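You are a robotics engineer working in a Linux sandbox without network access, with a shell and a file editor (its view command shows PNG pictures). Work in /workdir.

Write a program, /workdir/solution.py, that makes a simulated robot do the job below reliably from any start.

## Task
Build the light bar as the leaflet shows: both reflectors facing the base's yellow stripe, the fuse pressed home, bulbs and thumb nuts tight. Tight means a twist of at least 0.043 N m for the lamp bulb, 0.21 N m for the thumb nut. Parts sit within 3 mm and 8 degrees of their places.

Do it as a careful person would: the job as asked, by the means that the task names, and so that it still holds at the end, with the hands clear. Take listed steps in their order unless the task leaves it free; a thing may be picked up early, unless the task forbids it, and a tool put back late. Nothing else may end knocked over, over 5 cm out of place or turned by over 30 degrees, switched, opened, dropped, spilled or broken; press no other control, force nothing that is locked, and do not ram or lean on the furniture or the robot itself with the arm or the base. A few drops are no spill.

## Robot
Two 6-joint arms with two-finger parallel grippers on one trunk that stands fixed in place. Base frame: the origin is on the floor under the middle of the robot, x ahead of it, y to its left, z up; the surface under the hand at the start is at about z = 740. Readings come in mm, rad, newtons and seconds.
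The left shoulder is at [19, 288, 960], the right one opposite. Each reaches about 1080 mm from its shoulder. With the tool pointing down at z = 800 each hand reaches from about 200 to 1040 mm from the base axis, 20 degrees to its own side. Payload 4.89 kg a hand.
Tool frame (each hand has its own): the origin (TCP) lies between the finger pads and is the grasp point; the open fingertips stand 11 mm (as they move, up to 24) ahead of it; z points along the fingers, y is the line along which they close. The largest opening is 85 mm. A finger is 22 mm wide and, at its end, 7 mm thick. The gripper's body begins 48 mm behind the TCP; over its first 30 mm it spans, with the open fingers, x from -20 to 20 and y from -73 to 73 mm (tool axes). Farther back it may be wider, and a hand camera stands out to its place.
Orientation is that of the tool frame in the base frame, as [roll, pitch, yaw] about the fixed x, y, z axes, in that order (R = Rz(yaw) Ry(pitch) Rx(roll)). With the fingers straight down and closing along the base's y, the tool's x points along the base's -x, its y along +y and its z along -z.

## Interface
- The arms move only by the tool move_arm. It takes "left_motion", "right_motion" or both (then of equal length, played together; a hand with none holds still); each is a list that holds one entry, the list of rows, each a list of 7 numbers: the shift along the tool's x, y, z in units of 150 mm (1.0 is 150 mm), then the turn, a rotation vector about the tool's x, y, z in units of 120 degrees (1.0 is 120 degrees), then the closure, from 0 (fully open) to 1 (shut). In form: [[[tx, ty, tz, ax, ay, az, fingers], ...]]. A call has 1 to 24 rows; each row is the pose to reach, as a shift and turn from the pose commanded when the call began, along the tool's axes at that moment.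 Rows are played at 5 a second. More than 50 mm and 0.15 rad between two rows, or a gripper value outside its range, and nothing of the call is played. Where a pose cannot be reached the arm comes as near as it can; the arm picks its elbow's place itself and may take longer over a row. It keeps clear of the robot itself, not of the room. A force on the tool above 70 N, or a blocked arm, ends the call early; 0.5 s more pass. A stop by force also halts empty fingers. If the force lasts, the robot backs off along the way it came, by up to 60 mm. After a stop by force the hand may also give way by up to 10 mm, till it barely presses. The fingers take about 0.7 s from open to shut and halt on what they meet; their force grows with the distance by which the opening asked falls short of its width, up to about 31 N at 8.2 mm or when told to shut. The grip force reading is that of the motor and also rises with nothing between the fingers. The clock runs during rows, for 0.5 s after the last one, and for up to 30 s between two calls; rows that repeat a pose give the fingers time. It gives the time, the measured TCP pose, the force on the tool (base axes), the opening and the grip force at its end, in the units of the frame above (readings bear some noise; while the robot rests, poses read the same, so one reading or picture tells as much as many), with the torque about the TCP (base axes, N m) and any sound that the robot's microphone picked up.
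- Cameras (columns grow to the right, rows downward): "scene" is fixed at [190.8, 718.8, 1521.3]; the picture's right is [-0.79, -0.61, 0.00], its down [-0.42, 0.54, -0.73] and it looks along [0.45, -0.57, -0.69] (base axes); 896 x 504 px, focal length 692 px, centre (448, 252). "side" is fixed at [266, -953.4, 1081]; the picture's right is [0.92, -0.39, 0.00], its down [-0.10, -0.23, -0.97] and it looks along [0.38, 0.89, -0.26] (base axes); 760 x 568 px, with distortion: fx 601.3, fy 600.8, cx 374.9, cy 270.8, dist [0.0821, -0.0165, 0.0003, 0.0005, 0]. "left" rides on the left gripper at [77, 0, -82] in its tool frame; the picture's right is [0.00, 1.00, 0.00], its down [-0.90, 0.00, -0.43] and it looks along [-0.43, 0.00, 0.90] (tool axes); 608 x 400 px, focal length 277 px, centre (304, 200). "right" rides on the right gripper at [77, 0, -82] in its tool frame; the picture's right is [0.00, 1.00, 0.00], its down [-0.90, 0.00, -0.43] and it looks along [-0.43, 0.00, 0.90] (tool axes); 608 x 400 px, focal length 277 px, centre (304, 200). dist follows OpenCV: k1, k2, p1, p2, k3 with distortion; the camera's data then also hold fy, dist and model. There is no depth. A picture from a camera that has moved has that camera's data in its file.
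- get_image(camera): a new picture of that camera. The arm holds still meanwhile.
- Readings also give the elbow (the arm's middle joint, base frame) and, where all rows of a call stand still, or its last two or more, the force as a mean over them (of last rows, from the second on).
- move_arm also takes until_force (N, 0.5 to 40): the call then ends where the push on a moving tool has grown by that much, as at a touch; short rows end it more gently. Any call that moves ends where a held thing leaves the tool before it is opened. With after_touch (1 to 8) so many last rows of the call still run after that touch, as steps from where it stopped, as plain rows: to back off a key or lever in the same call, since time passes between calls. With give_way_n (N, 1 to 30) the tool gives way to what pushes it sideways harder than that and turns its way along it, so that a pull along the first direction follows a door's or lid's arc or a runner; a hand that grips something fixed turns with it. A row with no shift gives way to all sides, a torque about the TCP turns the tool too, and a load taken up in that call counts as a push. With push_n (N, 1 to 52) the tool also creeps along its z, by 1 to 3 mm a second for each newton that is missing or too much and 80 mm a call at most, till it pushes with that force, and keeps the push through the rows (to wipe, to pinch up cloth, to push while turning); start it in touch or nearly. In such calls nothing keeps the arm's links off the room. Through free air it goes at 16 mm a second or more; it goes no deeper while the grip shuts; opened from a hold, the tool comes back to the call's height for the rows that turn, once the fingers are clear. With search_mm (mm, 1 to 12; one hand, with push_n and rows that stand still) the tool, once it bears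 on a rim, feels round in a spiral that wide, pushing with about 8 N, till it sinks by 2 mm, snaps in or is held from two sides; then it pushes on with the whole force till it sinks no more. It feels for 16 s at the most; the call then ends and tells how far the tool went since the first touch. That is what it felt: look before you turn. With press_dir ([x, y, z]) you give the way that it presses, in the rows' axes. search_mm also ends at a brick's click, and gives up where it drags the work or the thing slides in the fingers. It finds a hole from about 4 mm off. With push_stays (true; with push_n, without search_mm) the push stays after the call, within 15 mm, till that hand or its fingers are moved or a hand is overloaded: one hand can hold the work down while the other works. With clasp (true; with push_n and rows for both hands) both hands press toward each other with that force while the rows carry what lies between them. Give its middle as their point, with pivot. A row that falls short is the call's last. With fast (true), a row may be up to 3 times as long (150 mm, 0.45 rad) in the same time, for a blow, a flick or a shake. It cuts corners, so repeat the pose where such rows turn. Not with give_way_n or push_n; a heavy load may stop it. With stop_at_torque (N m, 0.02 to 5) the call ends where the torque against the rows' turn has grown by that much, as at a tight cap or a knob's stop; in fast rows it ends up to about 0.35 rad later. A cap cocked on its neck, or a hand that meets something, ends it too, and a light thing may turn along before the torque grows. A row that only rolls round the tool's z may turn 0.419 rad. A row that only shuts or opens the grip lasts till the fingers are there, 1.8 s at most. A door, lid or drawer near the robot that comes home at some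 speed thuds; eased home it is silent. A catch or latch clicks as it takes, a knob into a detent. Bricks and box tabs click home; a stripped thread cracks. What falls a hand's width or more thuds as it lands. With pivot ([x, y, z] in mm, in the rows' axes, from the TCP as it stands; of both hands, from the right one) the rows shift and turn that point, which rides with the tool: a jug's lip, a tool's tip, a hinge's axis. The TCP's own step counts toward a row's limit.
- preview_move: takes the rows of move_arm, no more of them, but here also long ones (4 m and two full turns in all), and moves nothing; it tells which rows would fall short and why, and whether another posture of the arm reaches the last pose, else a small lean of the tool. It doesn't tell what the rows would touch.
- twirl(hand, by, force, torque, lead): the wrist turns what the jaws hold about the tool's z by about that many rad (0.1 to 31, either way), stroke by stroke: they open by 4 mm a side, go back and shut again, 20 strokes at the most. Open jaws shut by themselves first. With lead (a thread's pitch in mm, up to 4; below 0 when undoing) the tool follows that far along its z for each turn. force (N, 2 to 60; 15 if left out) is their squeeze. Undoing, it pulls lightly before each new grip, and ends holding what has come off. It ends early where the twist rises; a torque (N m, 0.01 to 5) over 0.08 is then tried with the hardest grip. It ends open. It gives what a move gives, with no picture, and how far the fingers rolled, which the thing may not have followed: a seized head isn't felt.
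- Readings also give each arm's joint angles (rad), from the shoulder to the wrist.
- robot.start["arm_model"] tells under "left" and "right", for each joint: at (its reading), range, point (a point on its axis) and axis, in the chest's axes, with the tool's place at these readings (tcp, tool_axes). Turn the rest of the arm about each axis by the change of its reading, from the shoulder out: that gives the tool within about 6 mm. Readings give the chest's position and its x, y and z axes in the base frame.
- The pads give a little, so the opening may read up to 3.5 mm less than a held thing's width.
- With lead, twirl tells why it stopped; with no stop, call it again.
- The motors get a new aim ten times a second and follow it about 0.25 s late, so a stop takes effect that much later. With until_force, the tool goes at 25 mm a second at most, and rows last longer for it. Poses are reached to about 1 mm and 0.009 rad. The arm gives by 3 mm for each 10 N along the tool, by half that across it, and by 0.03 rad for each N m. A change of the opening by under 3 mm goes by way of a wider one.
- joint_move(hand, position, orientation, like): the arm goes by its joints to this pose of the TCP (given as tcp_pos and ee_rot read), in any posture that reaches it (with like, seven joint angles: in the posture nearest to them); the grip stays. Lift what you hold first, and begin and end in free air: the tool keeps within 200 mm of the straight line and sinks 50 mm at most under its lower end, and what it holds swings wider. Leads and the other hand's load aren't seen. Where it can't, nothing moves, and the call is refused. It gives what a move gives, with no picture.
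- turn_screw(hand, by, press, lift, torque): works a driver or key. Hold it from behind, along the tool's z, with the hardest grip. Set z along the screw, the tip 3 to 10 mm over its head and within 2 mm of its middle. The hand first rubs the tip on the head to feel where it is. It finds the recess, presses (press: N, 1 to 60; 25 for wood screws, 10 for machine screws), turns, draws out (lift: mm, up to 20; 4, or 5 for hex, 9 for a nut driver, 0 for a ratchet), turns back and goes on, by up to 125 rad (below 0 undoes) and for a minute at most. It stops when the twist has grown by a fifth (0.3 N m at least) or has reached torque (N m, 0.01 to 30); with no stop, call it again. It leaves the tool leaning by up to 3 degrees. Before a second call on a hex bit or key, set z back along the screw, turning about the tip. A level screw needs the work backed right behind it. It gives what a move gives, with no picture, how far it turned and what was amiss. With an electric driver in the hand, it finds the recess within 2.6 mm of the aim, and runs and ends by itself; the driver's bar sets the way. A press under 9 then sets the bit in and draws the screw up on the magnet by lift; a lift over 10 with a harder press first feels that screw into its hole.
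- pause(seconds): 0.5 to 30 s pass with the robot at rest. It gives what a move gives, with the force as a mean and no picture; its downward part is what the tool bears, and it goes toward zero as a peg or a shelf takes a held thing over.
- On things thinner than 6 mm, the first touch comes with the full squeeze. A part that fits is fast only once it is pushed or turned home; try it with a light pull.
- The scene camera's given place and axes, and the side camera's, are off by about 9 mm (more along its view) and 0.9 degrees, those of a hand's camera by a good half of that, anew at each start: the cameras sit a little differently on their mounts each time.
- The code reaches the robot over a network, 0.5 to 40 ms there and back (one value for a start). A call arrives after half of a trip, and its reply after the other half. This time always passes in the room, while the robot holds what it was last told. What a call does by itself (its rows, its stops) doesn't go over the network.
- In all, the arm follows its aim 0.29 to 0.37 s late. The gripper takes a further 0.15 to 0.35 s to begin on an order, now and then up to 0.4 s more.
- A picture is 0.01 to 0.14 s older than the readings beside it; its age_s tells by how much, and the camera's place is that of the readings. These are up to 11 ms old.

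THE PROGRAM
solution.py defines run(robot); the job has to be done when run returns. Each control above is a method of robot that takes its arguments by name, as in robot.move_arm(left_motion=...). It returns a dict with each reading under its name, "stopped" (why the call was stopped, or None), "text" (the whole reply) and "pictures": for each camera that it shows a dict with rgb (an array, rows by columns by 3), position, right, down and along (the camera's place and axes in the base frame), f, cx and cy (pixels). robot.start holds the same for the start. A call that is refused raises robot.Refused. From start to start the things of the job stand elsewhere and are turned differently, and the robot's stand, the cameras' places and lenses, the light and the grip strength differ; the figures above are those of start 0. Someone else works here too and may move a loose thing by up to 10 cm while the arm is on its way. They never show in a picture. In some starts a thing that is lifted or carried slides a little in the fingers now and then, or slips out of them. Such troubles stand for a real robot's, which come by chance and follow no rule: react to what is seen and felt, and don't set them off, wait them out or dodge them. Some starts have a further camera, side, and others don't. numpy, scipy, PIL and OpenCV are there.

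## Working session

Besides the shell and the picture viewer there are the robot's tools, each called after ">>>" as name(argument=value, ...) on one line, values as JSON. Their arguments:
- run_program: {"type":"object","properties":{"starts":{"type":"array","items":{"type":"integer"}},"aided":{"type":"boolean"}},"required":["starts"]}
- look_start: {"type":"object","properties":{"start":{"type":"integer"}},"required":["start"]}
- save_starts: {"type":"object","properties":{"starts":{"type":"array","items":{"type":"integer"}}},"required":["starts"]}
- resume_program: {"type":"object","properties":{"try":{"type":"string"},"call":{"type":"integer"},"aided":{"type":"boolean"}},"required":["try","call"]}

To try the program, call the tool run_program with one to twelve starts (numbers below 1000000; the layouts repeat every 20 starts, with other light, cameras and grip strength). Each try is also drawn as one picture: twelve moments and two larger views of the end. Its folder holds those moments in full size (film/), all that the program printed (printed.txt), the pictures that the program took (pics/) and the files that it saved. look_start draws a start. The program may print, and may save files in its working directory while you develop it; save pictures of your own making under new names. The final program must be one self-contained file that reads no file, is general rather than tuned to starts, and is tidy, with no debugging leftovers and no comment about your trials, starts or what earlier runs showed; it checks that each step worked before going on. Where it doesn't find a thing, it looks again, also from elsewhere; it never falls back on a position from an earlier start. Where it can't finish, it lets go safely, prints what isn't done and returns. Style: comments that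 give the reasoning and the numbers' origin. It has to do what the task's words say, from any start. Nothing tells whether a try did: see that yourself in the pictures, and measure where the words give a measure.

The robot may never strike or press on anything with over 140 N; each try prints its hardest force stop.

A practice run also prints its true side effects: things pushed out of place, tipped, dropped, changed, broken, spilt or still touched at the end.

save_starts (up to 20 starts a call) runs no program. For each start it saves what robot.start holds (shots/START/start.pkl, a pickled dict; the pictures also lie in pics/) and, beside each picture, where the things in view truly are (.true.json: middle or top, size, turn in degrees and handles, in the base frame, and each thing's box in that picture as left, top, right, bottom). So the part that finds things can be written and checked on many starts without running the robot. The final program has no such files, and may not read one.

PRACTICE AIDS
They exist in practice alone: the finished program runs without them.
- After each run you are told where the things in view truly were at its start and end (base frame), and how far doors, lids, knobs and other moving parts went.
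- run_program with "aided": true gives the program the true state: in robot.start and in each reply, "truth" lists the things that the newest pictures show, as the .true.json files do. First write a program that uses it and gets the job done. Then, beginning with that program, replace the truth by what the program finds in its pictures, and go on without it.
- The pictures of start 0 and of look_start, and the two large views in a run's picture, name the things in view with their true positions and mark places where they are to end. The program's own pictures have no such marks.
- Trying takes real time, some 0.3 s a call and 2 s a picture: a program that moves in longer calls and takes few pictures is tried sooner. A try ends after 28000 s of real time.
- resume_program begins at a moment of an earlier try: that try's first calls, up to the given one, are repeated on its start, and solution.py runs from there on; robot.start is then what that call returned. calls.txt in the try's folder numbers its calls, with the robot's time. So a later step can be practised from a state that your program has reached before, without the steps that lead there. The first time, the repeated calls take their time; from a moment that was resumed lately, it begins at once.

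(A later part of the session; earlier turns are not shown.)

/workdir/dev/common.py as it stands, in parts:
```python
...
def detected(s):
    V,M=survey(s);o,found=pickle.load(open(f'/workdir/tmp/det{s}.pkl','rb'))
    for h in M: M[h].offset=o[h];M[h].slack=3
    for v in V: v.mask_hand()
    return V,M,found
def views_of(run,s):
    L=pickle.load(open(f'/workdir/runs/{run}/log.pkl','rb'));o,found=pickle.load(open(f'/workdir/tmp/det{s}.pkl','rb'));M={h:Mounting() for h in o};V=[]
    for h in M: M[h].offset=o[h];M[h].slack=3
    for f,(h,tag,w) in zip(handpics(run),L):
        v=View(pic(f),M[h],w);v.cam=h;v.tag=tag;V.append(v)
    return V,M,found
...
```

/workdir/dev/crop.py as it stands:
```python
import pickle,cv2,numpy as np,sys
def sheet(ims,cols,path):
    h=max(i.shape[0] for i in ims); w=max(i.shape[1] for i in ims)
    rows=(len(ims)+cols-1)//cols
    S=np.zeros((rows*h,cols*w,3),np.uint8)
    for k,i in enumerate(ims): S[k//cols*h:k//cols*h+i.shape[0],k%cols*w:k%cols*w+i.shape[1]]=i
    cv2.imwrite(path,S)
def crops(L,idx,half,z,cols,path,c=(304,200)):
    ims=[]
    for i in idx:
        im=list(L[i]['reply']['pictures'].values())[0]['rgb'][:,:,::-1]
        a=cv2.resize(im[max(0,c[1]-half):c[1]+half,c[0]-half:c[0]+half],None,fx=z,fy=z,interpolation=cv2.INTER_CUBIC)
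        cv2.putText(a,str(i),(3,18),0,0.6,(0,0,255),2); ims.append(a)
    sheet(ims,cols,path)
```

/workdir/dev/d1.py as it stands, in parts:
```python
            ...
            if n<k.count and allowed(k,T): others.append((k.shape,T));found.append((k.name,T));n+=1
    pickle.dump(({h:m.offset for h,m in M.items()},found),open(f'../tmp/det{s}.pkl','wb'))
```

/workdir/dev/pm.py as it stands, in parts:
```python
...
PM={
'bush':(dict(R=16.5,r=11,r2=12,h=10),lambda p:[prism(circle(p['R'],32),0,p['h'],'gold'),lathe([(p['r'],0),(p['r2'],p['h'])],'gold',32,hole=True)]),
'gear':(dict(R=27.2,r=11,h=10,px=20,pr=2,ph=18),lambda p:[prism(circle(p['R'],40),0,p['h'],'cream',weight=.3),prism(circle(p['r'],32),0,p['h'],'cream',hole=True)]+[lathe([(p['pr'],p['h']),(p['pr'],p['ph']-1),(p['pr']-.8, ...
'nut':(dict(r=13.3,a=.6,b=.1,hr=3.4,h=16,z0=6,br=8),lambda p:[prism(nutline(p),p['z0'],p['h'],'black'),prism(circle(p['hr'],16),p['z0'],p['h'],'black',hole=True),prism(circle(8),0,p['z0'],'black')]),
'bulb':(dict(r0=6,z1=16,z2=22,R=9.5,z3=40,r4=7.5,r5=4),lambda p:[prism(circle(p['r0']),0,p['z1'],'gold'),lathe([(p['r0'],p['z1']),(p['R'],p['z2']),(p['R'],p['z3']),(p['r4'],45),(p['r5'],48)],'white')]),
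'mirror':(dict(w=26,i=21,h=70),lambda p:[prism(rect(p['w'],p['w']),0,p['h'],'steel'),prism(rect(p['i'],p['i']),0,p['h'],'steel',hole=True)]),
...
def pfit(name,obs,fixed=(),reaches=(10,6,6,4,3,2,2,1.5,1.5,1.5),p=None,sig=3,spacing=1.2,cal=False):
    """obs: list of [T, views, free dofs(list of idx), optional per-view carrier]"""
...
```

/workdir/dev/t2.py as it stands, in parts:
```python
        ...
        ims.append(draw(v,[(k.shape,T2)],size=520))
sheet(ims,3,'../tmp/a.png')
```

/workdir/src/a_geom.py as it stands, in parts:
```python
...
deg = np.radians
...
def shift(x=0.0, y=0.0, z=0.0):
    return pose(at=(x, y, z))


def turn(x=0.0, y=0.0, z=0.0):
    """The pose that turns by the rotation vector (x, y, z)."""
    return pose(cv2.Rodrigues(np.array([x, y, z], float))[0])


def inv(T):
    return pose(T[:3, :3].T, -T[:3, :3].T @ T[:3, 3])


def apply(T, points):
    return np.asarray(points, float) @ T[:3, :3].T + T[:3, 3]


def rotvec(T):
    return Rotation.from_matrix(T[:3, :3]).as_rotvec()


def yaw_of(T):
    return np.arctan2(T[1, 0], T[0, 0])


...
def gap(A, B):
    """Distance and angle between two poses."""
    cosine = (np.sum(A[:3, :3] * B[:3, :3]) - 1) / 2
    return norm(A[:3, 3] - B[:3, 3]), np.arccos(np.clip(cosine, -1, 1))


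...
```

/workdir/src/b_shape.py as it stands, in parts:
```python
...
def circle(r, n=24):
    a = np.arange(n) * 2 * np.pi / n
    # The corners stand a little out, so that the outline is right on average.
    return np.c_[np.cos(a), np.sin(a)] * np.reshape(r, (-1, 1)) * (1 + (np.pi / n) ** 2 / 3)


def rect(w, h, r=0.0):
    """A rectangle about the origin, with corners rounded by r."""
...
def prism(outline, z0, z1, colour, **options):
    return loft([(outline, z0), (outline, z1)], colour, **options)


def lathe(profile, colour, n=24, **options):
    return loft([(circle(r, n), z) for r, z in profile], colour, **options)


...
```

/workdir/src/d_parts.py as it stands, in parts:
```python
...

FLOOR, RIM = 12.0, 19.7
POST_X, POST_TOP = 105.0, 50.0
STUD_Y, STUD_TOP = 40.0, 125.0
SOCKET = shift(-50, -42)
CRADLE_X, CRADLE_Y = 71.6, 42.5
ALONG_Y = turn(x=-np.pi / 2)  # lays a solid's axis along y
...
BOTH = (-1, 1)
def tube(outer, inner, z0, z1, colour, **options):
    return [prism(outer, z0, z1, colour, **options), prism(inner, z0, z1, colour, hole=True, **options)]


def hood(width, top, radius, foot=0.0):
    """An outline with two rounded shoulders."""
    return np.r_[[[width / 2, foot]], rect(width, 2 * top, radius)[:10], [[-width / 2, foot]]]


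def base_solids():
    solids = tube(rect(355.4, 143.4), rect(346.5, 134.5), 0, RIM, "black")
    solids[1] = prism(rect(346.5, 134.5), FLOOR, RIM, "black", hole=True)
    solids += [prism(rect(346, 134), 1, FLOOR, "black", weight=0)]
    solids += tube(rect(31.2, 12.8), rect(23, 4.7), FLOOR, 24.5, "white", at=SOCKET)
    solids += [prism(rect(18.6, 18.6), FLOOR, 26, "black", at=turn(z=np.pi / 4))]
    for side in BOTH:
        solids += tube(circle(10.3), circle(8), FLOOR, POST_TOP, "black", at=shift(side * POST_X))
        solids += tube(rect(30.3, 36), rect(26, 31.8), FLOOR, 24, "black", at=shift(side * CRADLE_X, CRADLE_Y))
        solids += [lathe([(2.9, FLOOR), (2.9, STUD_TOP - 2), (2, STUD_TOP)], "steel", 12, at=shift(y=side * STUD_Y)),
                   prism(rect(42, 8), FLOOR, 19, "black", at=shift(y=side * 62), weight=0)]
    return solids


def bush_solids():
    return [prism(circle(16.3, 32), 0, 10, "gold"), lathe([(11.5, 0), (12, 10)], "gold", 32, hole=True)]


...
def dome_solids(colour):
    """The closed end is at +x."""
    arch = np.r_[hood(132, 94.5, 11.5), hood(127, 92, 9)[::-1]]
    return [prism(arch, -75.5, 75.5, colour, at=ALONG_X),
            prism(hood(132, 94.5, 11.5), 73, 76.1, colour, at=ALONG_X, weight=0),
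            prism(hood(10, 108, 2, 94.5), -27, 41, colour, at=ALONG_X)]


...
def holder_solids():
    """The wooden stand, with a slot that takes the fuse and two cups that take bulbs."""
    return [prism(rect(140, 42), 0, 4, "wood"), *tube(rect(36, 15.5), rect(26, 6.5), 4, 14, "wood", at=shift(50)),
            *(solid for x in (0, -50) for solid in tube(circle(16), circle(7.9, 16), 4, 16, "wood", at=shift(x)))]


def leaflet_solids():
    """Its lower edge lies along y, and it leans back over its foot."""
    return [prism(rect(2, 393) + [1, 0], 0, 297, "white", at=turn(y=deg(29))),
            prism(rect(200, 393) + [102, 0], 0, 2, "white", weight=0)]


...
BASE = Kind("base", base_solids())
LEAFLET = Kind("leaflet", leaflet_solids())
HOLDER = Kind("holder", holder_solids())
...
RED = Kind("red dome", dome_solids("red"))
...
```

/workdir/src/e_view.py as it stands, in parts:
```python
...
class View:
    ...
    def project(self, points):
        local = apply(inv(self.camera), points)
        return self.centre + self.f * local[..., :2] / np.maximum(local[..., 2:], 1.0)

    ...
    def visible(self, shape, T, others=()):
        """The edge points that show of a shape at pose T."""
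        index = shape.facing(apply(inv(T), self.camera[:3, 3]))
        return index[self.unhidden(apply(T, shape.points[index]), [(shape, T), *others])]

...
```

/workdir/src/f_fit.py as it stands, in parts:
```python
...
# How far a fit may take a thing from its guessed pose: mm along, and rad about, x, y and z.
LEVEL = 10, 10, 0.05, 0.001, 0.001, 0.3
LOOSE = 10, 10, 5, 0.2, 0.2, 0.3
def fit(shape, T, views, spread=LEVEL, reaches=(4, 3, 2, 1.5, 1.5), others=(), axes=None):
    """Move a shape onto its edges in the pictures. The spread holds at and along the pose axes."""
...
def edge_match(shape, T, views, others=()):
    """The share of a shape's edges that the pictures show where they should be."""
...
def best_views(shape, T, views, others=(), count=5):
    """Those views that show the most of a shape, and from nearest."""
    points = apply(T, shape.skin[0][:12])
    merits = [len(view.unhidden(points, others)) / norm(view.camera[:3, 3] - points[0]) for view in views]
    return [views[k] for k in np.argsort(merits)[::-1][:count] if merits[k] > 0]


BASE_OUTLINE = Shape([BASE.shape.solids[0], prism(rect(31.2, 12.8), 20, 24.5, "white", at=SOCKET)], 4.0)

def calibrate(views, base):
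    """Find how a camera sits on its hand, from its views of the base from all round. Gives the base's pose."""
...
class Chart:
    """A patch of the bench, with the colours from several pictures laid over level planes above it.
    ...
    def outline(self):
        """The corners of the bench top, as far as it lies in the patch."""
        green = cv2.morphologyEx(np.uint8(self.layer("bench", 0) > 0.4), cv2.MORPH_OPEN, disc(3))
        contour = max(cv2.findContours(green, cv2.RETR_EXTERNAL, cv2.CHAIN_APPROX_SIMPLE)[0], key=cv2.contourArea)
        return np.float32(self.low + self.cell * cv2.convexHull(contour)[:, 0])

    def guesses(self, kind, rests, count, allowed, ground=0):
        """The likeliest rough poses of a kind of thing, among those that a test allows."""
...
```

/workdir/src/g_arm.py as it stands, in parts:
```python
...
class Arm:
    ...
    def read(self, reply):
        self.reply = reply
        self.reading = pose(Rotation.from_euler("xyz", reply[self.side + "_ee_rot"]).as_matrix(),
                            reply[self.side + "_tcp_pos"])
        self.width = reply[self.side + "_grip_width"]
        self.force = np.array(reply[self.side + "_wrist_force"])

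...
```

View /workdir/tmp/a.png

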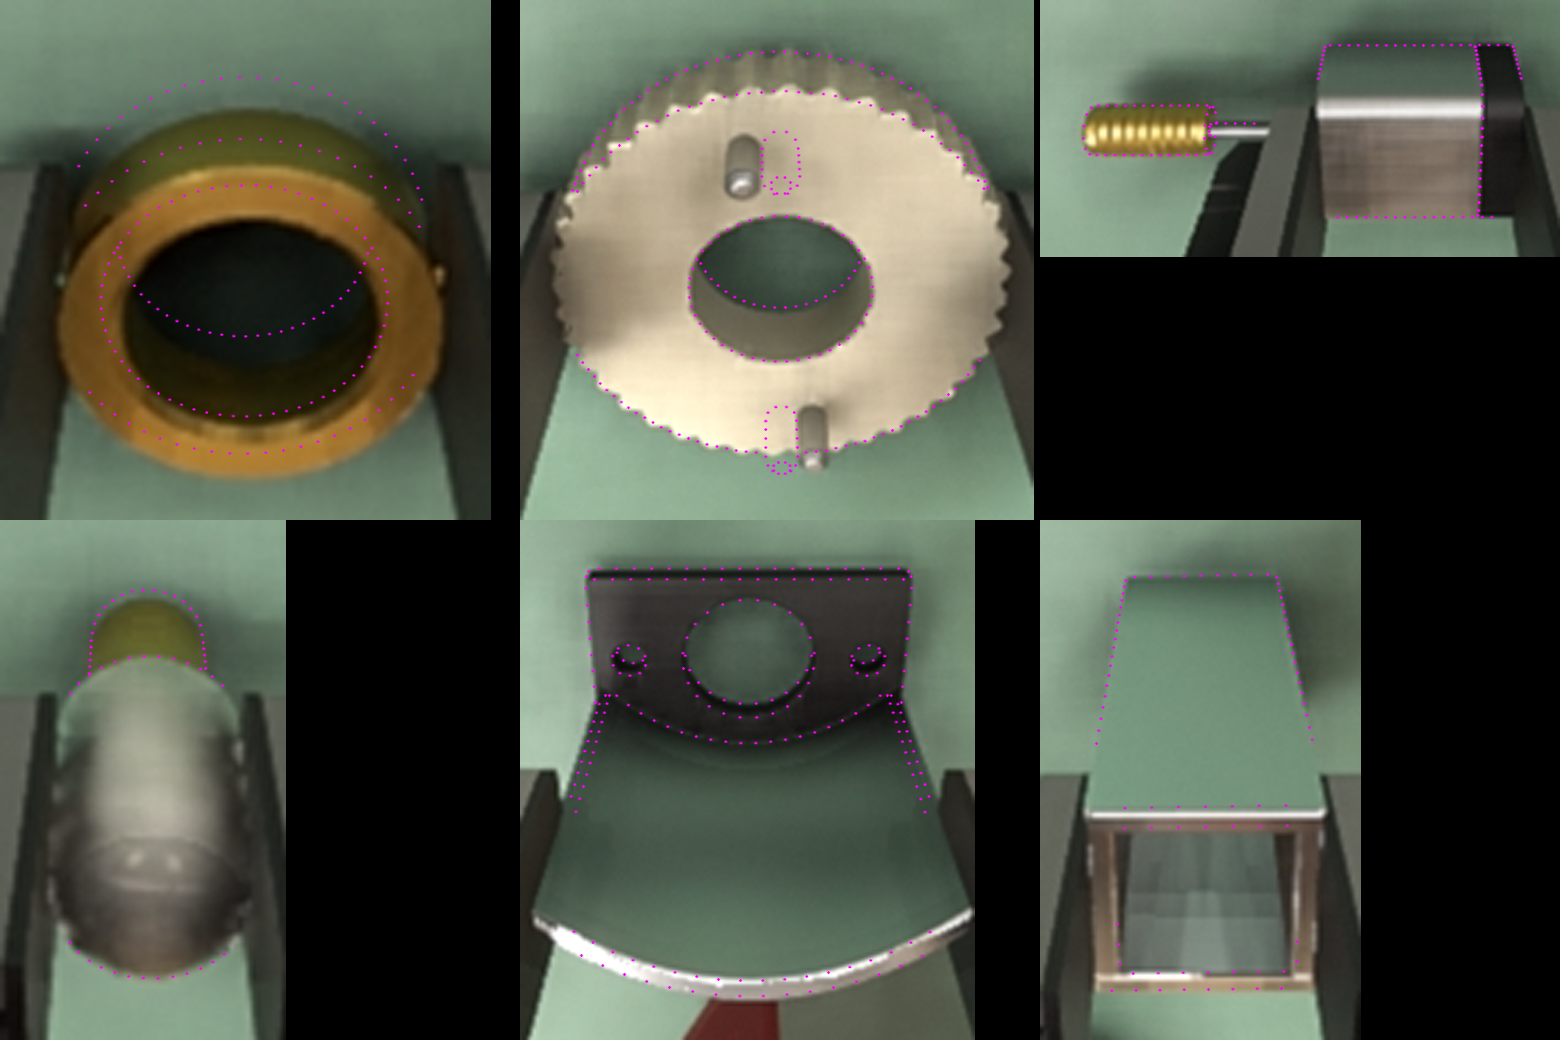

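```bash
cd /workdir/dev && cat > t3.py <<'EOF'
from pm import *
ims=[]
for s in (0,8,11,15,17,18):
    V,M,found=detected(s);L=dict(found)['leaflet']
    vs=sorted(V,key=lambda v:-len(v.visible(LEAFLET.shape,L)))
    for v in (vs[0],vs[2]):
        im=v.rgb[:,:,::-1].copy()
        for p in v.project(apply(L,LEAFLET.shape.points)): cv2.circle(im,tuple(int(q) for q in np.clip(p,-1e4,1e4)),1,(255,0,255),-1)
        cv2.putText(im,str(s),(3,24),0,1,(0,0,255),2);ims.append(cv2.resize(im,None,fx=.66,fy=.66,interpolation=cv2.INTER_AREA))
sheet(ims,4,'../tmp/a.png')
EOF
python t3.py; python - <<'EOF'
import cv2,sys,glob
sys.path.insert(0,'/workdir/dev')
from crop import sheet
ims=[]
for s in (0,8,11,15,17,18):
    f=glob.glob(f'/workdir/shots/{s}/pics/*scene.png')[0];ims.append(cv2.resize(cv2.imread(f),None,fx=.6,fy=.6,interpolation=cv2.INTER_AREA))
sheet(ims,3,'/workdir/tmp/b.png')
EOF
```

```text
(no output)
```

View /workdir/tmp/a.png

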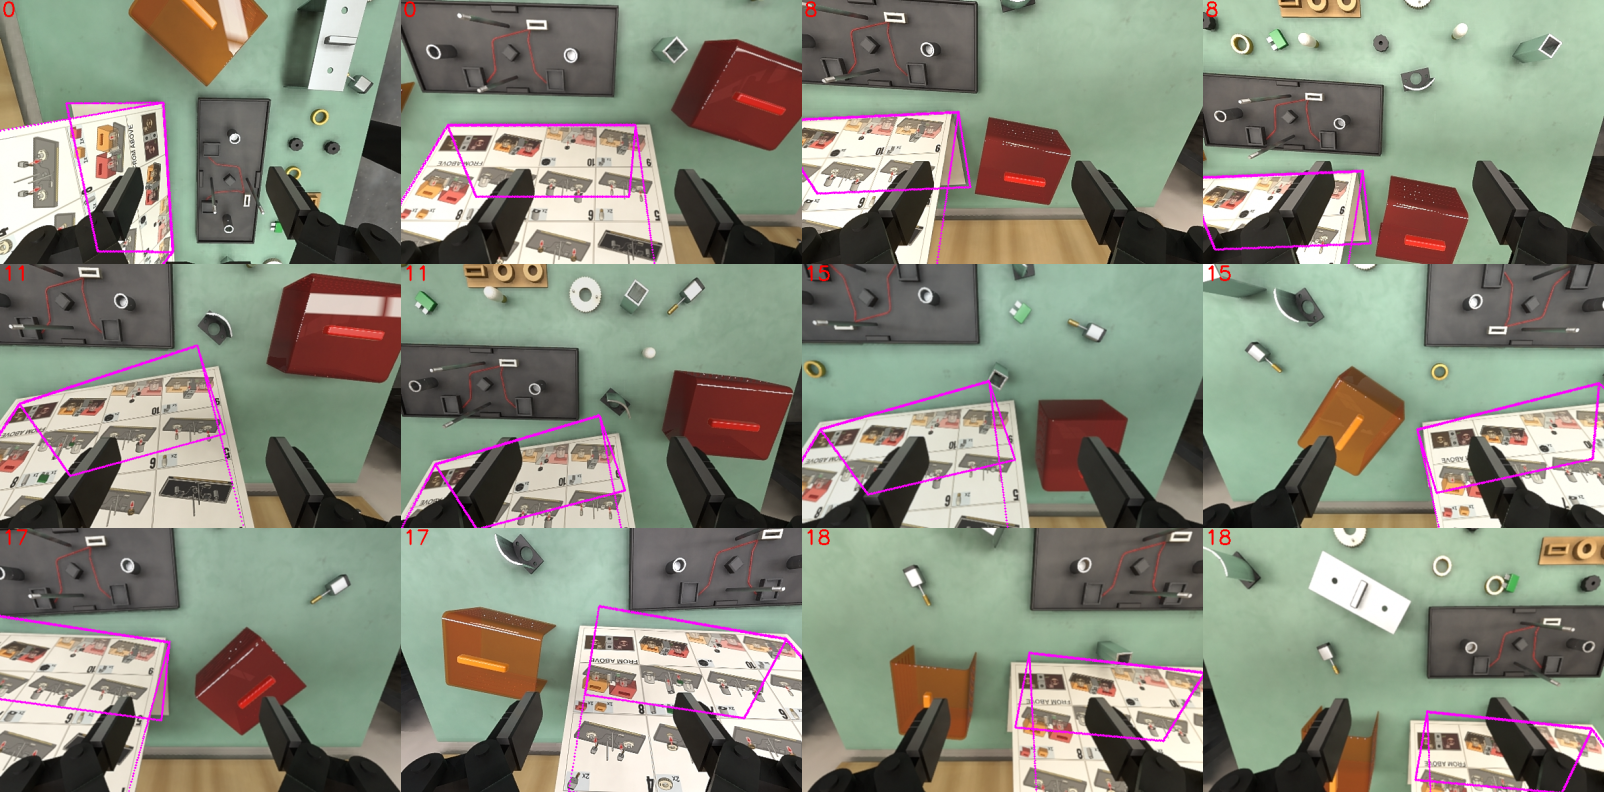

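View /workdir/tmp/b.png

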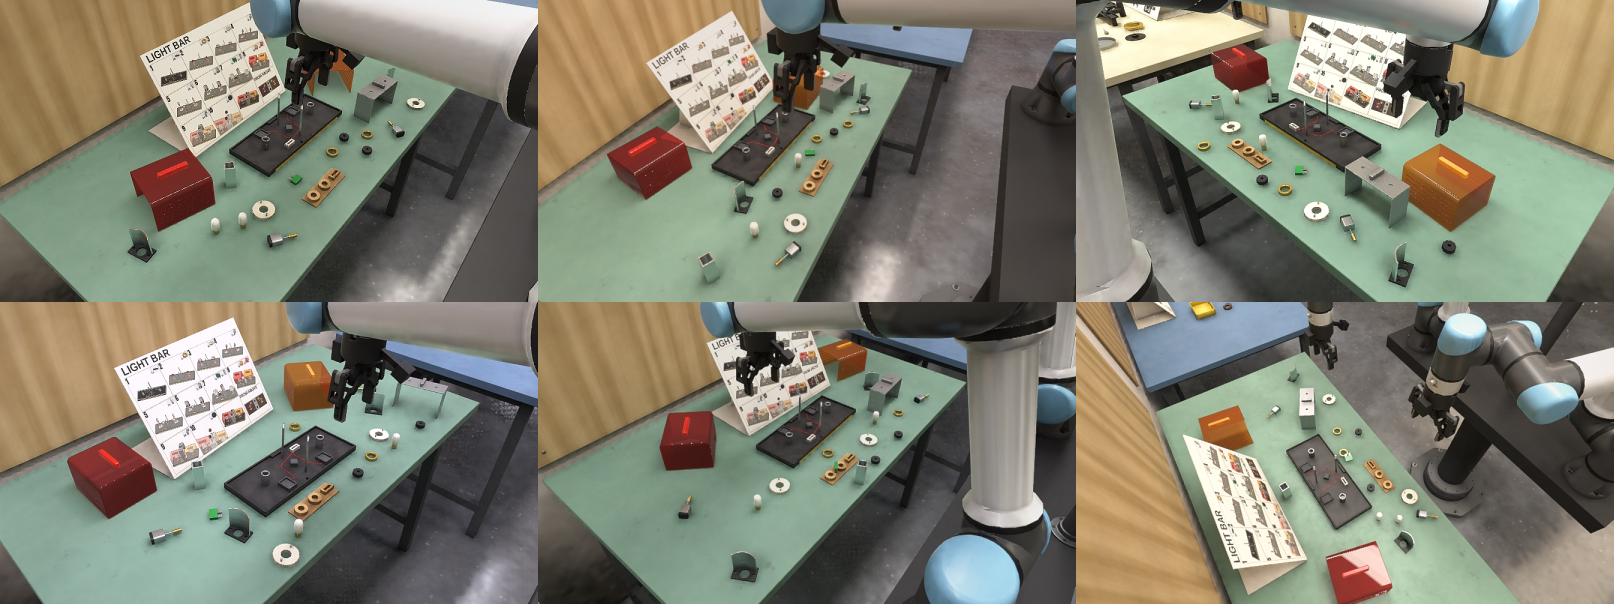

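```bash
cd /workdir/dev && sed -i 's/393/420/g' ../src/d_parts.py && cat > t3.py <<'EOF'
from pm import *
import time
ims=[]
PM['leaf']=(dict(w=420,a=29,z=1),lambda p:[prism(rect(2,p['w'])+[1,0],0,297,'white',at=shift(z=p['z'])@turn(y=deg(p['a'])))])
obs=[]
for s in (0,1,4,8,11,15,17,18):
    V,M,found=detected(s);B=dict(found)['base'];t0=time.time()
    ch=Chart(V,B[:2,3]-[400,800],B[:2,3]+[500,800],4);ol=ch.outline()
    G=ch.guesses(LEAFLET,[0],3,lambda k,T:cv2.pointPolygonTest(ol,T[:2,3].tolist(),True)>100)
    F=[fit(LEAFLET.shape,L,V,(30,30,1e-3,1e-6,1e-6,.3),reaches=(25,18,12,8,5,3,2)) for L in G]
    print(s,[(np.round(gap(a,b),2).tolist(),round(edge_match(LEAFLET.shape,b,V),2)) for a,b in zip(G,F)],time.time()-t0)
    L=max(F,key=lambda b:edge_match(LEAFLET.shape,b,V))
    o=[[L,V,(0,1,5)]];pfit('leaf',o,spacing=4);L=o[0][0]
    vs=sorted(V,key=lambda v:-len(v.visible(LEAFLET.shape,L)))
    for v in (vs[0],vs[2]):
        im=v.rgb[:,:,::-1].copy()
        for p in v.project(apply(L,LEAFLET.shape.points)): cv2.circle(im,tuple(int(q) for q in np.clip(p,-1e4,1e4)),1,(255,0,255),-1)
        cv2.putText(im,str(s),(3,24),0,1,(0,0,255),2);ims.append(cv2.resize(im,None,fx=.6,fy=.6,interpolation=cv2.INTER_AREA))
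sheet(ims,4,'../tmp/a.png')
EOF
python t3.py
```

```text
0 [([2.9, 0.0], np.float64(0.6)), ([20.92, 0.1], np.float64(0.6)), ([4.48, 0.01], np.float64(0.15))] 6.883864879608154
leaf w=419.77 a=29.84 z=4.78 | med 0.34
    [855.02 -13.76 740.97] [-0.    0.    0.31]
1 [([0.57, 0.01], np.float64(0.65)), ([4.84, 0.01], np.float64(0.15)), ([3.66, 0.05], np.float64(0.12))] 6.395765542984009
leaf w=420.76 a=29.50 z=4.71 | med 0.15
    [ 894.65 -120.79  740.97] [-0.    0.   -6.64]
4 [([2.45, 0.03], np.float64(0.54)), ([10.19, 0.02], np.float64(0.14)), ([28.23, 0.14], np.float64(0.54))] 5.619622707366943
leaf w=421.13 a=29.54 z=5.14 | med 0.22
    [960.59   4.01 740.97] [-0.    0.   13.54]
8 [([31.9, 0.15], np.float64(0.57)), ([4.66, 0.05], np.float64(0.56)), ([6.84, 0.03], np.float64(0.11))] 5.456524848937988
leaf w=419.02 a=29.37 z=5.04 | med 0.17
    [950.13 -54.18 740.97] [0.   0.   2.97]
11 [([7.76, 0.05], np.float64(0.61)), ([7.76, 0.06], np.float64(0.61)), ([7.9, 0.02], np.float64(0.13))] 5.6443750858306885
leaf w=419.80 a=29.18 z=4.86 | med 0.31
    [855.28 104.34 740.97] [-0.    0.    9.22]
15 [([10.87, 0.02], np.float64(0.65)), ([15.58, 0.12], np.float64(0.65)), ([19.97, 0.08], np.float64(0.15))] 5.313593864440918
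leaf w=421.12 a=28.68 z=4.08 | med 0.19
    [946.56  35.32 740.97] [-0.    0.    6.93]
17 [([8.28, 0.03], np.float64(0.65)), ([9.93, 0.05], np.float64(0.18)), ([1.56, 0.05], np.float64(0.16))] 5.84417462348938
leaf w=420.49 a=29.47 z=4.60 | med 0.17
    [767.55 -35.71 740.97] [-0.    0.   -1.81]
18 [([11.06, 0.04], np.float64(0.61)), ([4.44, 0.07], np.float64(0.61)), ([21.59, 0.17], np.float64(0.61))] 5.311707496643066
leaf w=421.40 a=29.43 z=4.71 | med 0.19
    [970.86 -82.33 740.97] [ 0.    0.   -2.06]
```

View /workdir/tmp/a.png

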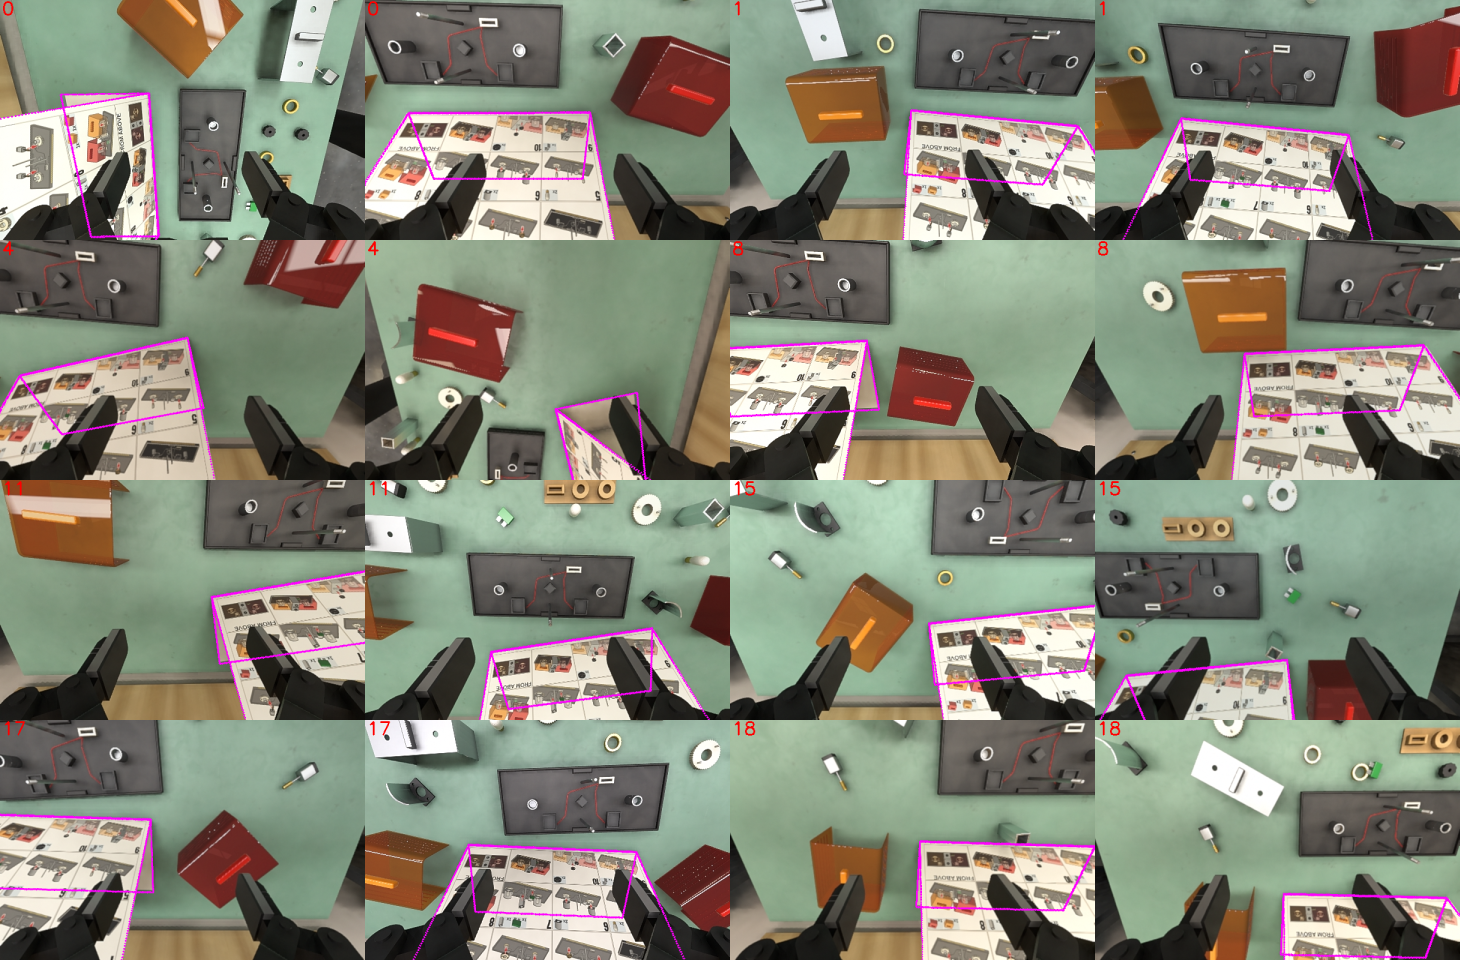

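```bash
cd /workdir/dev && cat > t4.py <<'EOF'
from pm import *
p0=dict(l=355.4,w=143.4,il=346.5,iw=134.5,f=14,h=19.7,px=105,pR=10.3,pr=8,ph=50,sy=40,sr=2.9,sh=125,fx=-50,fy=-42,fl=31.2,fw=12.8,fil=23,fiw=4.7,fh=24.5,dw=18.6,dh=26,cx=71.6,cy=42.5,cw=30.3,cl=36,ct=2.1,ch=24,tl=42,ty=58,th=19)
for s in (0,11,17,4):
    V,M,found=detected(s);F=dict(found)
    pfit('base',[[F['base'],V,(0,1,5)]],fixed=('f',),p=p0,reaches=(2,1.5,1.5,1,1,1),spacing=3,cal=True,sig=1)
    for n in ('red','amber'):
        f=PM['dome'][1];PM['d']=(dict(l=151,w=132,h=94.5,r=11.5,hl=70,hw=10,H=108,hx=7),lambda p:[x._replace(colour=n) for x in f(p)])
        T=F[n+' dome'];pfit('d',[[T,best_views(RED.shape,T,V,count=10),(0,1,5)]],reaches=(3,2,1.5,1.5,1,1),spacing=2)
    T=F['holder'];pfit('holder',[[T,best_views(HOLDER.shape,T,V,count=14),(0,1,5)]],p=dict(l=140,w=42,h=4,x1=0,x2=-50,R=16,r=7.9,H=16,sx=50,sl=36,sw=15.5,il=26,iw=6.5,sh=14),reaches=(3,2,2,1.5,1.5,1,1),spacing=2)
EOF
python t4.py | grep -v "^    \["
```

```text
base l=354.66 w=142.59 il=345.23 iw=133.52 h=19.16 px=105.04 pR=10.37 pr=8.12 ph=49.30 sy=40.03 sr=2.87 sh=124.49 fx=-49.91 fy=-42.19 fl=31.05 fw=12.67 fil=23.12 fiw=4.79 fh=23.91 dw=18.87 dh=25.35 cx=71.43 cy=42.46 cw=30.28 cl=36.13 ct=1.84 ch=23.34 tl=40.54 ty=58.06 th=18.89 | med 0.32
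   cal [-0.16  0.72  8.6 ] [ 2.93 -6.63 -1.35]
   cal [-2.38 -1.58 -8.08] [-1.76 -1.57  6.64]
d l=149.83 w=130.50 h=93.41 r=9.55 hl=71.04 hw=9.54 H=109.54 hx=7.52 | med 0.28
d l=150.24 w=131.27 h=93.02 r=10.63 hl=71.79 hw=11.19 H=107.70 hx=7.59 | med 0.18
holder l=139.72 w=42.61 h=5.17 x1=0.25 x2=-49.74 R=15.72 r=7.61 H=15.64 sx=50.45 sl=38.03 sw=15.42 il=28.84 iw=6.22 sh=15.03 | med 0.36
base l=354.65 w=143.03 il=345.30 iw=133.82 h=19.27 px=104.97 pR=10.34 pr=8.01 ph=49.52 sy=40.08 sr=2.84 sh=124.75 fx=-49.95 fy=-41.90 fl=31.05 fw=12.83 fil=22.99 fiw=4.58 fh=23.93 dw=18.82 dh=25.55 cx=71.41 cy=42.46 cw=30.01 cl=36.08 ct=1.47 ch=22.84 tl=40.66 ty=58.08 th=18.65 | med 0.35
   cal [ 4.09 -0.46 11.76] [5.83 1.5  5.68]
   cal [-3.27  2.08 -0.42] [-8.14  5.68 19.57]
d l=149.79 w=131.45 h=94.18 r=11.68 hl=71.72 hw=10.40 H=109.20 hx=7.55 | med 0.31
d l=150.62 w=131.56 h=93.02 r=10.57 hl=72.36 hw=10.65 H=107.90 hx=7.35 | med 0.31
holder l=139.23 w=41.96 h=4.76 x1=0.19 x2=-49.88 R=15.80 r=7.69 H=15.08 sx=50.49 sl=38.00 sw=15.21 il=28.66 iw=6.93 sh=14.74 | med 0.34
base l=355.22 w=143.16 il=345.99 iw=133.59 h=19.21 px=105.11 pR=10.37 pr=8.00 ph=49.64 sy=40.11 sr=2.88 sh=124.88 fx=-50.14 fy=-42.12 fl=30.99 fw=12.82 fil=23.02 fiw=4.75 fh=24.01 dw=19.01 dh=25.68 cx=71.54 cy=42.44 cw=30.37 cl=36.31 ct=2.05 ch=23.85 tl=40.62 ty=58.09 th=19.31 | med 0.24
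   cal [ 2.2  -2.32 -7.07] [ 1.76  1.13 -1.29]
   cal [-3.84  2.33 -0.83] [ 3.16 -1.64 -4.39]
d l=149.62 w=130.83 h=93.56 r=11.12 hl=72.72 hw=10.49 H=108.86 hx=7.82 | med 0.2
d l=150.65 w=131.65 h=93.54 r=11.55 hl=73.77 hw=9.94 H=108.42 hx=7.67 | med 0.21
holder l=139.75 w=42.85 h=4.68 x1=0.18 x2=-49.98 R=15.83 r=7.56 H=15.17 sx=48.68 sl=34.37 sw=15.45 il=24.49 iw=6.11 sh=14.66 | med 0.35
base l=355.08 w=142.90 il=345.75 iw=133.52 h=18.93 px=105.17 pR=10.45 pr=7.76 ph=49.34 sy=40.11 sr=2.79 sh=124.58 fx=-50.11 fy=-42.13 fl=31.19 fw=12.85 fil=22.79 fiw=4.49 fh=23.78 dw=19.05 dh=25.39 cx=71.62 cy=42.52 cw=30.69 cl=36.53 ct=2.26 ch=23.55 tl=40.70 ty=58.06 th=18.99 | med 0.28
   cal [ 0.14 -0.84  7.05] [ 3.85  4.68 -6.62]
   cal [ 2.64 -6.14  0.61] [ 2.87  6.12 10.03]
d l=150.42 w=131.20 h=92.39 r=10.35 hl=72.53 hw=10.19 H=107.98 hx=7.60 | med 0.26
d l=150.08 w=130.67 h=93.17 r=10.35 hl=72.07 hw=10.14 H=109.12 hx=7.66 | med 0.32
holder l=139.79 w=43.35 h=4.29 x1=0.16 x2=-49.94 R=15.68 r=7.44 H=15.14 sx=48.43 sl=33.74 sw=14.63 il=24.41 iw=6.48 sh=14.80 | med 0.28
```

```bash
cd /workdir/dev && sed -i 's/^FLOOR, RIM = 12.0/FLOOR, RIM = 14.0/' ../src/d_parts.py && cat > t2.py <<'EOF'
from pm import *
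V,M,found=views_of('008_start0',0)
ims=[];B=dict(found)['base']
for i in (3,9,17,35):
    v=V[i];B2=fit(BASE.shape,B,[v]);print(v.tag,(B2-B)[:3,3],np.degrees(yaw_of(B2)),edge_match(BASE.shape,B2,[v]))
    im=cv2.resize((255*(v.rgb[:,:,::-1]/255)**.6).astype(np.uint8),None,fx=2,fy=2,interpolation=cv2.INTER_CUBIC)
    for p in (v.project(apply(B2,BASE.shape.points[v.visible(BASE.shape,B2)]))+.5)*2-.5: cv2.circle(im,tuple(int(round(q*4)) for q in p),3,(255,0,255),-1,cv2.LINE_AA,2)
    ims.append(im[40:640,150:950])
sheet(ims,2,'../tmp/a.png')
EOF
python t2.py
```

```text
hover bush [-1.1  -0.14  0.03] -91.4478989407291 0.688330097578786
hover gear [-1.3  -0.26 -0.04] -91.29753147669445 0.6473941489246913
done motor [-0.49 -0.12 -0.05] -91.63333122639834 0.6913874338808534
done mirror [-0.15  0.21 -0.2 ] -91.77996665754958 0.6755240968841026
```

View /workdir/tmp/a.png

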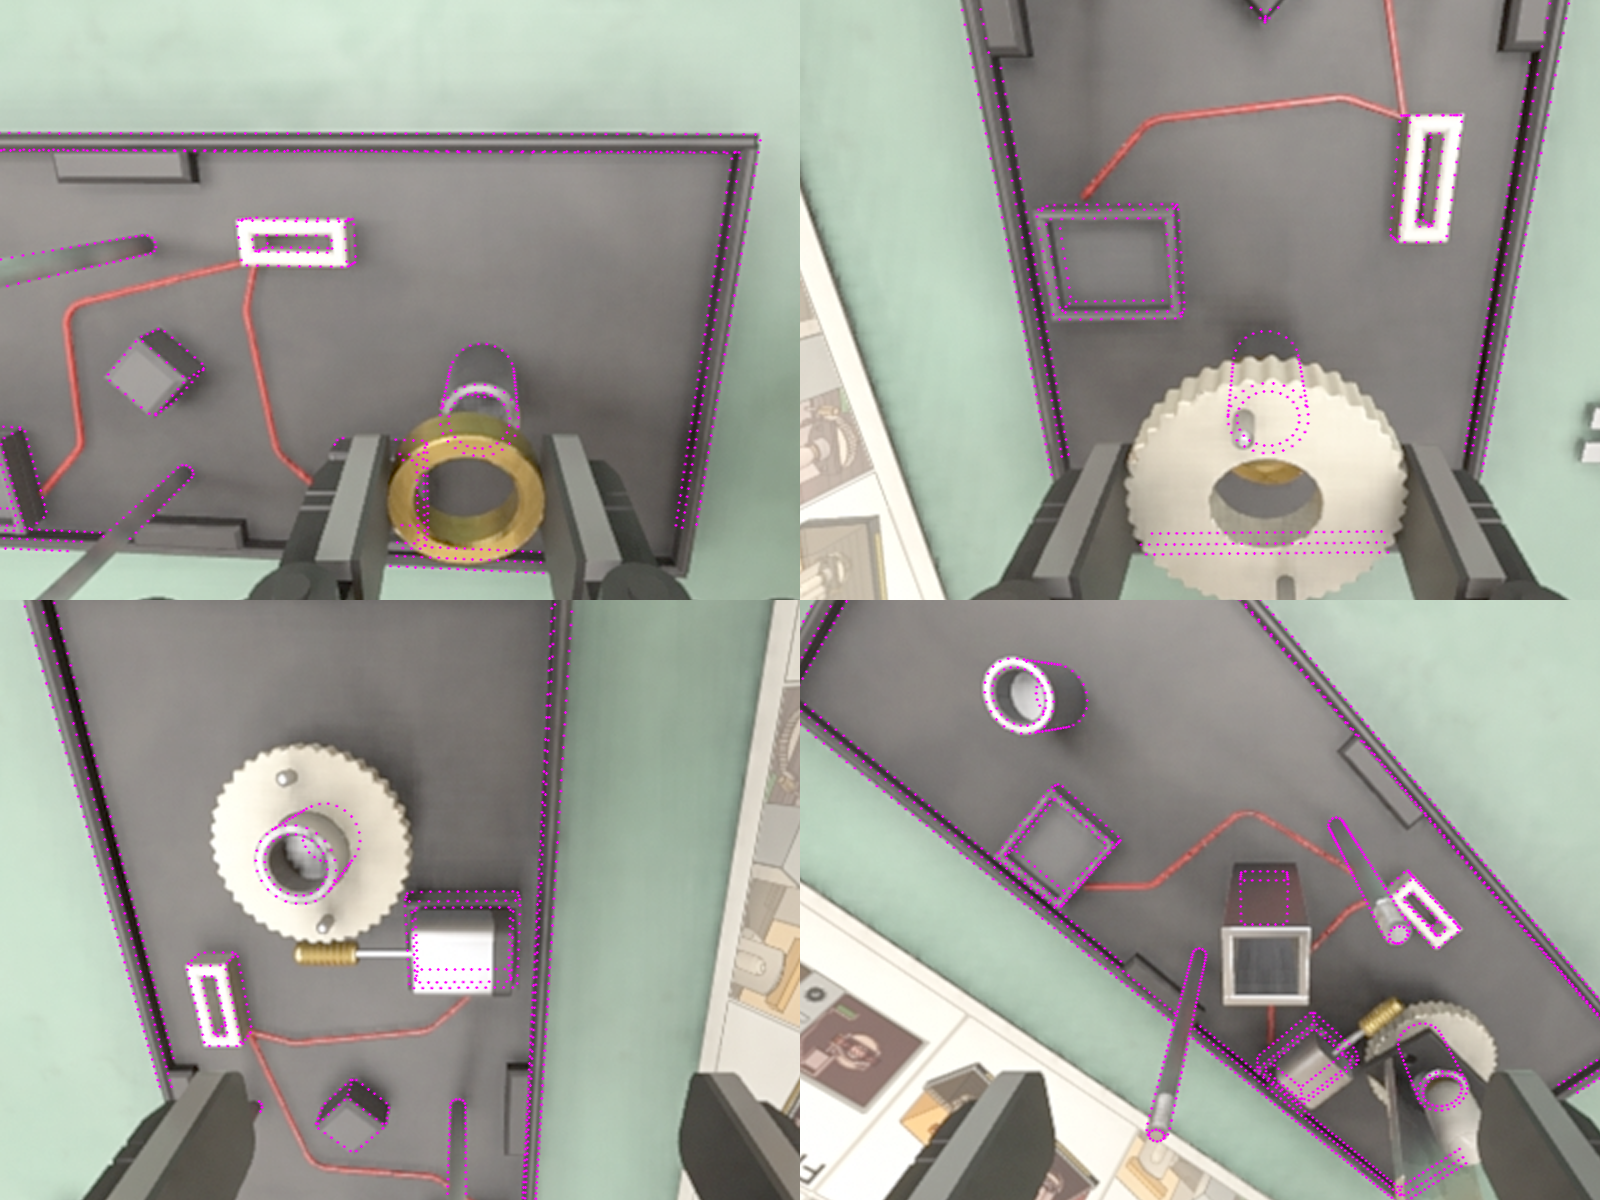

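```bash
cd /workdir && python - <<'EOF'
import re
p='src/d_parts.py';s=open(p).read()
a=s.index('def base_solids');b=s.index('def bush_solids')
s=s[:a]+'''def base_solids():
    # The rim's and the cradles' rounded edges show as several lines, so they count for little.
    solids = [prism(rect(355, 143), 0, RIM, "black"),
              prism(rect(345.6, 133.6), FLOOR, RIM, "black", hole=True, weight=0.2),
              prism(rect(345, 133), 1, FLOOR, "black", weight=0),
              prism(rect(19, 19), FLOOR, 25.5, "black", at=DIAGONAL),
              *tube(rect(31, 12.8), rect(23, 4.7), FLOOR, SOCKET_TOP, "white", at=SOCKET, weight=2)]
    for side in BOTH:
        solids += tube(circle(10.4), circle(8), FLOOR, POST_TOP, "black", at=shift(side * POST_X), weight=2)
        solids += tube(rect(30.3, 36.2), rect(26.2, 32.1), FLOOR, CRADLE_TOP, "black",
                       at=shift(side * CRADLE_X, CRADLE_Y), weight=0.4)
        solids += [lathe([(2.9, FLOOR), (2.9, STUD_TOP - 2), (2, STUD_TOP)], "steel", 12, at=shift(y=side * STUD_Y)),
                   prism(rect(40.6, 8), FLOOR, RIM, "black", at=shift(y=side * 62), weight=0)]
    return solids


'''+s[b:]
s=s.replace('FLOOR, RIM = 14.0, 19.7','FLOOR, RIM = 14.0, 19.1').replace('105.0, 50.0','105.0, 49.5').replace('40.0, 125.0','40.0, 124.7')
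s=s.replace('SOCKET = shift(-50, -42)','SOCKET, SOCKET_TOP = shift(-50, -42), 24.0').replace('CRADLE_X, CRADLE_Y = 71.6, 42.5','CRADLE_X, CRADLE_Y, CRADLE_TOP = 71.5, 42.5, 23.5\nDIAGONAL = turn(z=np.pi / 4)')
s=s.replace('hood(132, 94.5, 11.5), hood(127, 92, 9)','hood(131.2, 93.5, 10.8), hood(126.2, 91, 8.3)').replace('-75.5, 75.5','-75, 75').replace('hood(132, 94.5, 11.5), 73, 76.1','hood(131.2, 93.5, 10.8), 72.5, 75.6').replace('hood(10, 108, 2, 94.5), -27, 41','hood(10.2, 108.4, 2, 93.5), -28.5, 43.6')
s=s.replace('prism(rect(140, 42), 0, 4, "wood"), *tube(rect(36, 15.5), rect(26, 6.5), 4, 14, "wood", at=shift(50))','prism(rect(140, 42.5), 0, 5, "wood"), *tube(rect(34, 15), rect(24.5, 6.3), 5, 15, "wood", at=shift(48.5))').replace('tube(circle(16), circle(7.9, 16), 4, 16,','tube(circle(15.8), circle(7.6, 16), 5, 15,')
s=s.replace('at=turn(y=deg(29))),','at=shift(z=5.5) @ turn(y=deg(29.5))),').replace('+ [102, 0], 0, 2,','+ [102, 0], 0, 4,')
open(p,'w').write(s)
p='src/f_fit.py';s=open(p).read()
s=s.replace('prism(rect(31.2, 12.8), 20, 24.5,','prism(rect(31, 12.8), RIM, SOCKET_TOP,').replace('LEVEL = 10, 10, 0.05, 0.001, 0.001, 0.3','LEVEL = 20, 20, 1e-3, 1e-5, 1e-5, 0.3')
open(p,'w').write(s)
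EOF
cd dev; cat > t5.py <<'EOF'
from pm import *
for s in (0,4,8,11,15,17):
    V,M,found=detected(s);B=dict(found)['base']
    for h in M:
        vs=[v for v in V if v.cam==h];B=calibrate(vs,B);sg=1 if h=='left' else -1
        P=apply(inv(B),B[:3,3]+[0,105*sg,50])
        E=np.array([apply(fit(BASE.shape,B,[v],reaches=(3,2,1.5,1.5)),P)-apply(B,P) for v in vs if v.tag=='cal'])
        print(s,h,M[h].offset[:3,3],rotvec(M[h].offset)*1000,B[:2,3],'rms',np.sqrt((E[:,:2]**2).sum(1).mean()).round(2))
    pickle.dump(({h:m.offset for h,m in M.items()},found),open(f'../tmp/det{s}.pkl','wb'))
V,M,found=views_of('008_start0',0);B=dict(found)['base']
for v in V:
    if v.tag[:4] in('hove','down','done'):
        B2=fit(BASE.shape,B,[v]);print(v.tag,apply(B2,[-105,0,0])[:2],np.degrees(yaw_of(B2)).round(2),edge_match(BASE.shape,B2,[v]).round(2))
EOF
python t5.py
```

```text
0 left [-0.94  1.01  8.17] [ 4.93 -5.29  0.86] [718.26 -55.39] rms 0.22
0 right [-2.26 -1.53 -8.24] [-1.73 -2.03  7.5 ] [719.55 -55.37] rms 0.18
4 left [ 0.1  -0.6   7.11] [ 4.14  4.88 -5.46] [800.05 -25.28] rms 0.23
4 right [ 2.89 -5.87  0.69] [ 3.26  5.29 11.41] [800.52 -25.76] rms 0.14
8 left [-0.59  5.23  6.6 ] [4.67 5.04 0.73] [817.88  37.03] rms 0.22
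8 right [-4.91 -1.92 -0.59] [ 0.02  5.4  -1.03] [818.08  38.08] rms 0.16
11 left [ 4.08 -0.55 11.72] [5.45 1.78 3.24] [712.1   51.62] rms 0.15
11 right [-3.47  2.19 -0.43] [-7.91  6.34 17.  ] [710.84  51.75] rms 0.12
15 left [-0.09  0.02 14.37] [ 4.   -3.96 -2.32] [735.95   1.61] rms 0.18
15 right [ 0.93 -3.12  0.48] [-2.47  0.9  -2.27] [735.29   1.31] rms 0.22
17 left [ 2.01 -2.19 -6.63] [ 2.06  1.75 -1.69] [651.74  24.72] rms 0.24
17 right [-3.9   2.45 -0.4 ] [ 3.43 -1.52 -5.46] [651.45  24.13] rms 0.26
hover bush [720.99  49.75] -91.43 0.72
down bush [720.8   49.64] -91.4 0.69
done bush [720.87  49.53] -91.38 0.76
hover gear [720.62  49.63] -91.33 0.58
down gear [722.39  49.94] -91.68 0.59
done gear [722.36  49.86] -91.68 0.81
hover motor [722.43  49.62] -91.61 0.69
down motor [722.51  49.46] -91.62 0.65
done motor [722.22  49.6 ] -91.65 0.71
hover bulb [722.51  49.84] -91.69 0.7
down bulb [722.54  49.97] -91.74 0.69
done bulb [722.46  50.03] -91.75 0.69
hover reflector [722.68  49.85] -91.73 0.7
down reflector [722.78  49.86] -91.75 0.64
done reflector [722.69  50.12] -91.76 0.74
hover mirror [722.71  50.16] -91.77 0.71
down mirror [722.82  49.94] -91.77 0.72
done mirror [722.73  50.06] -91.8 0.69
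```

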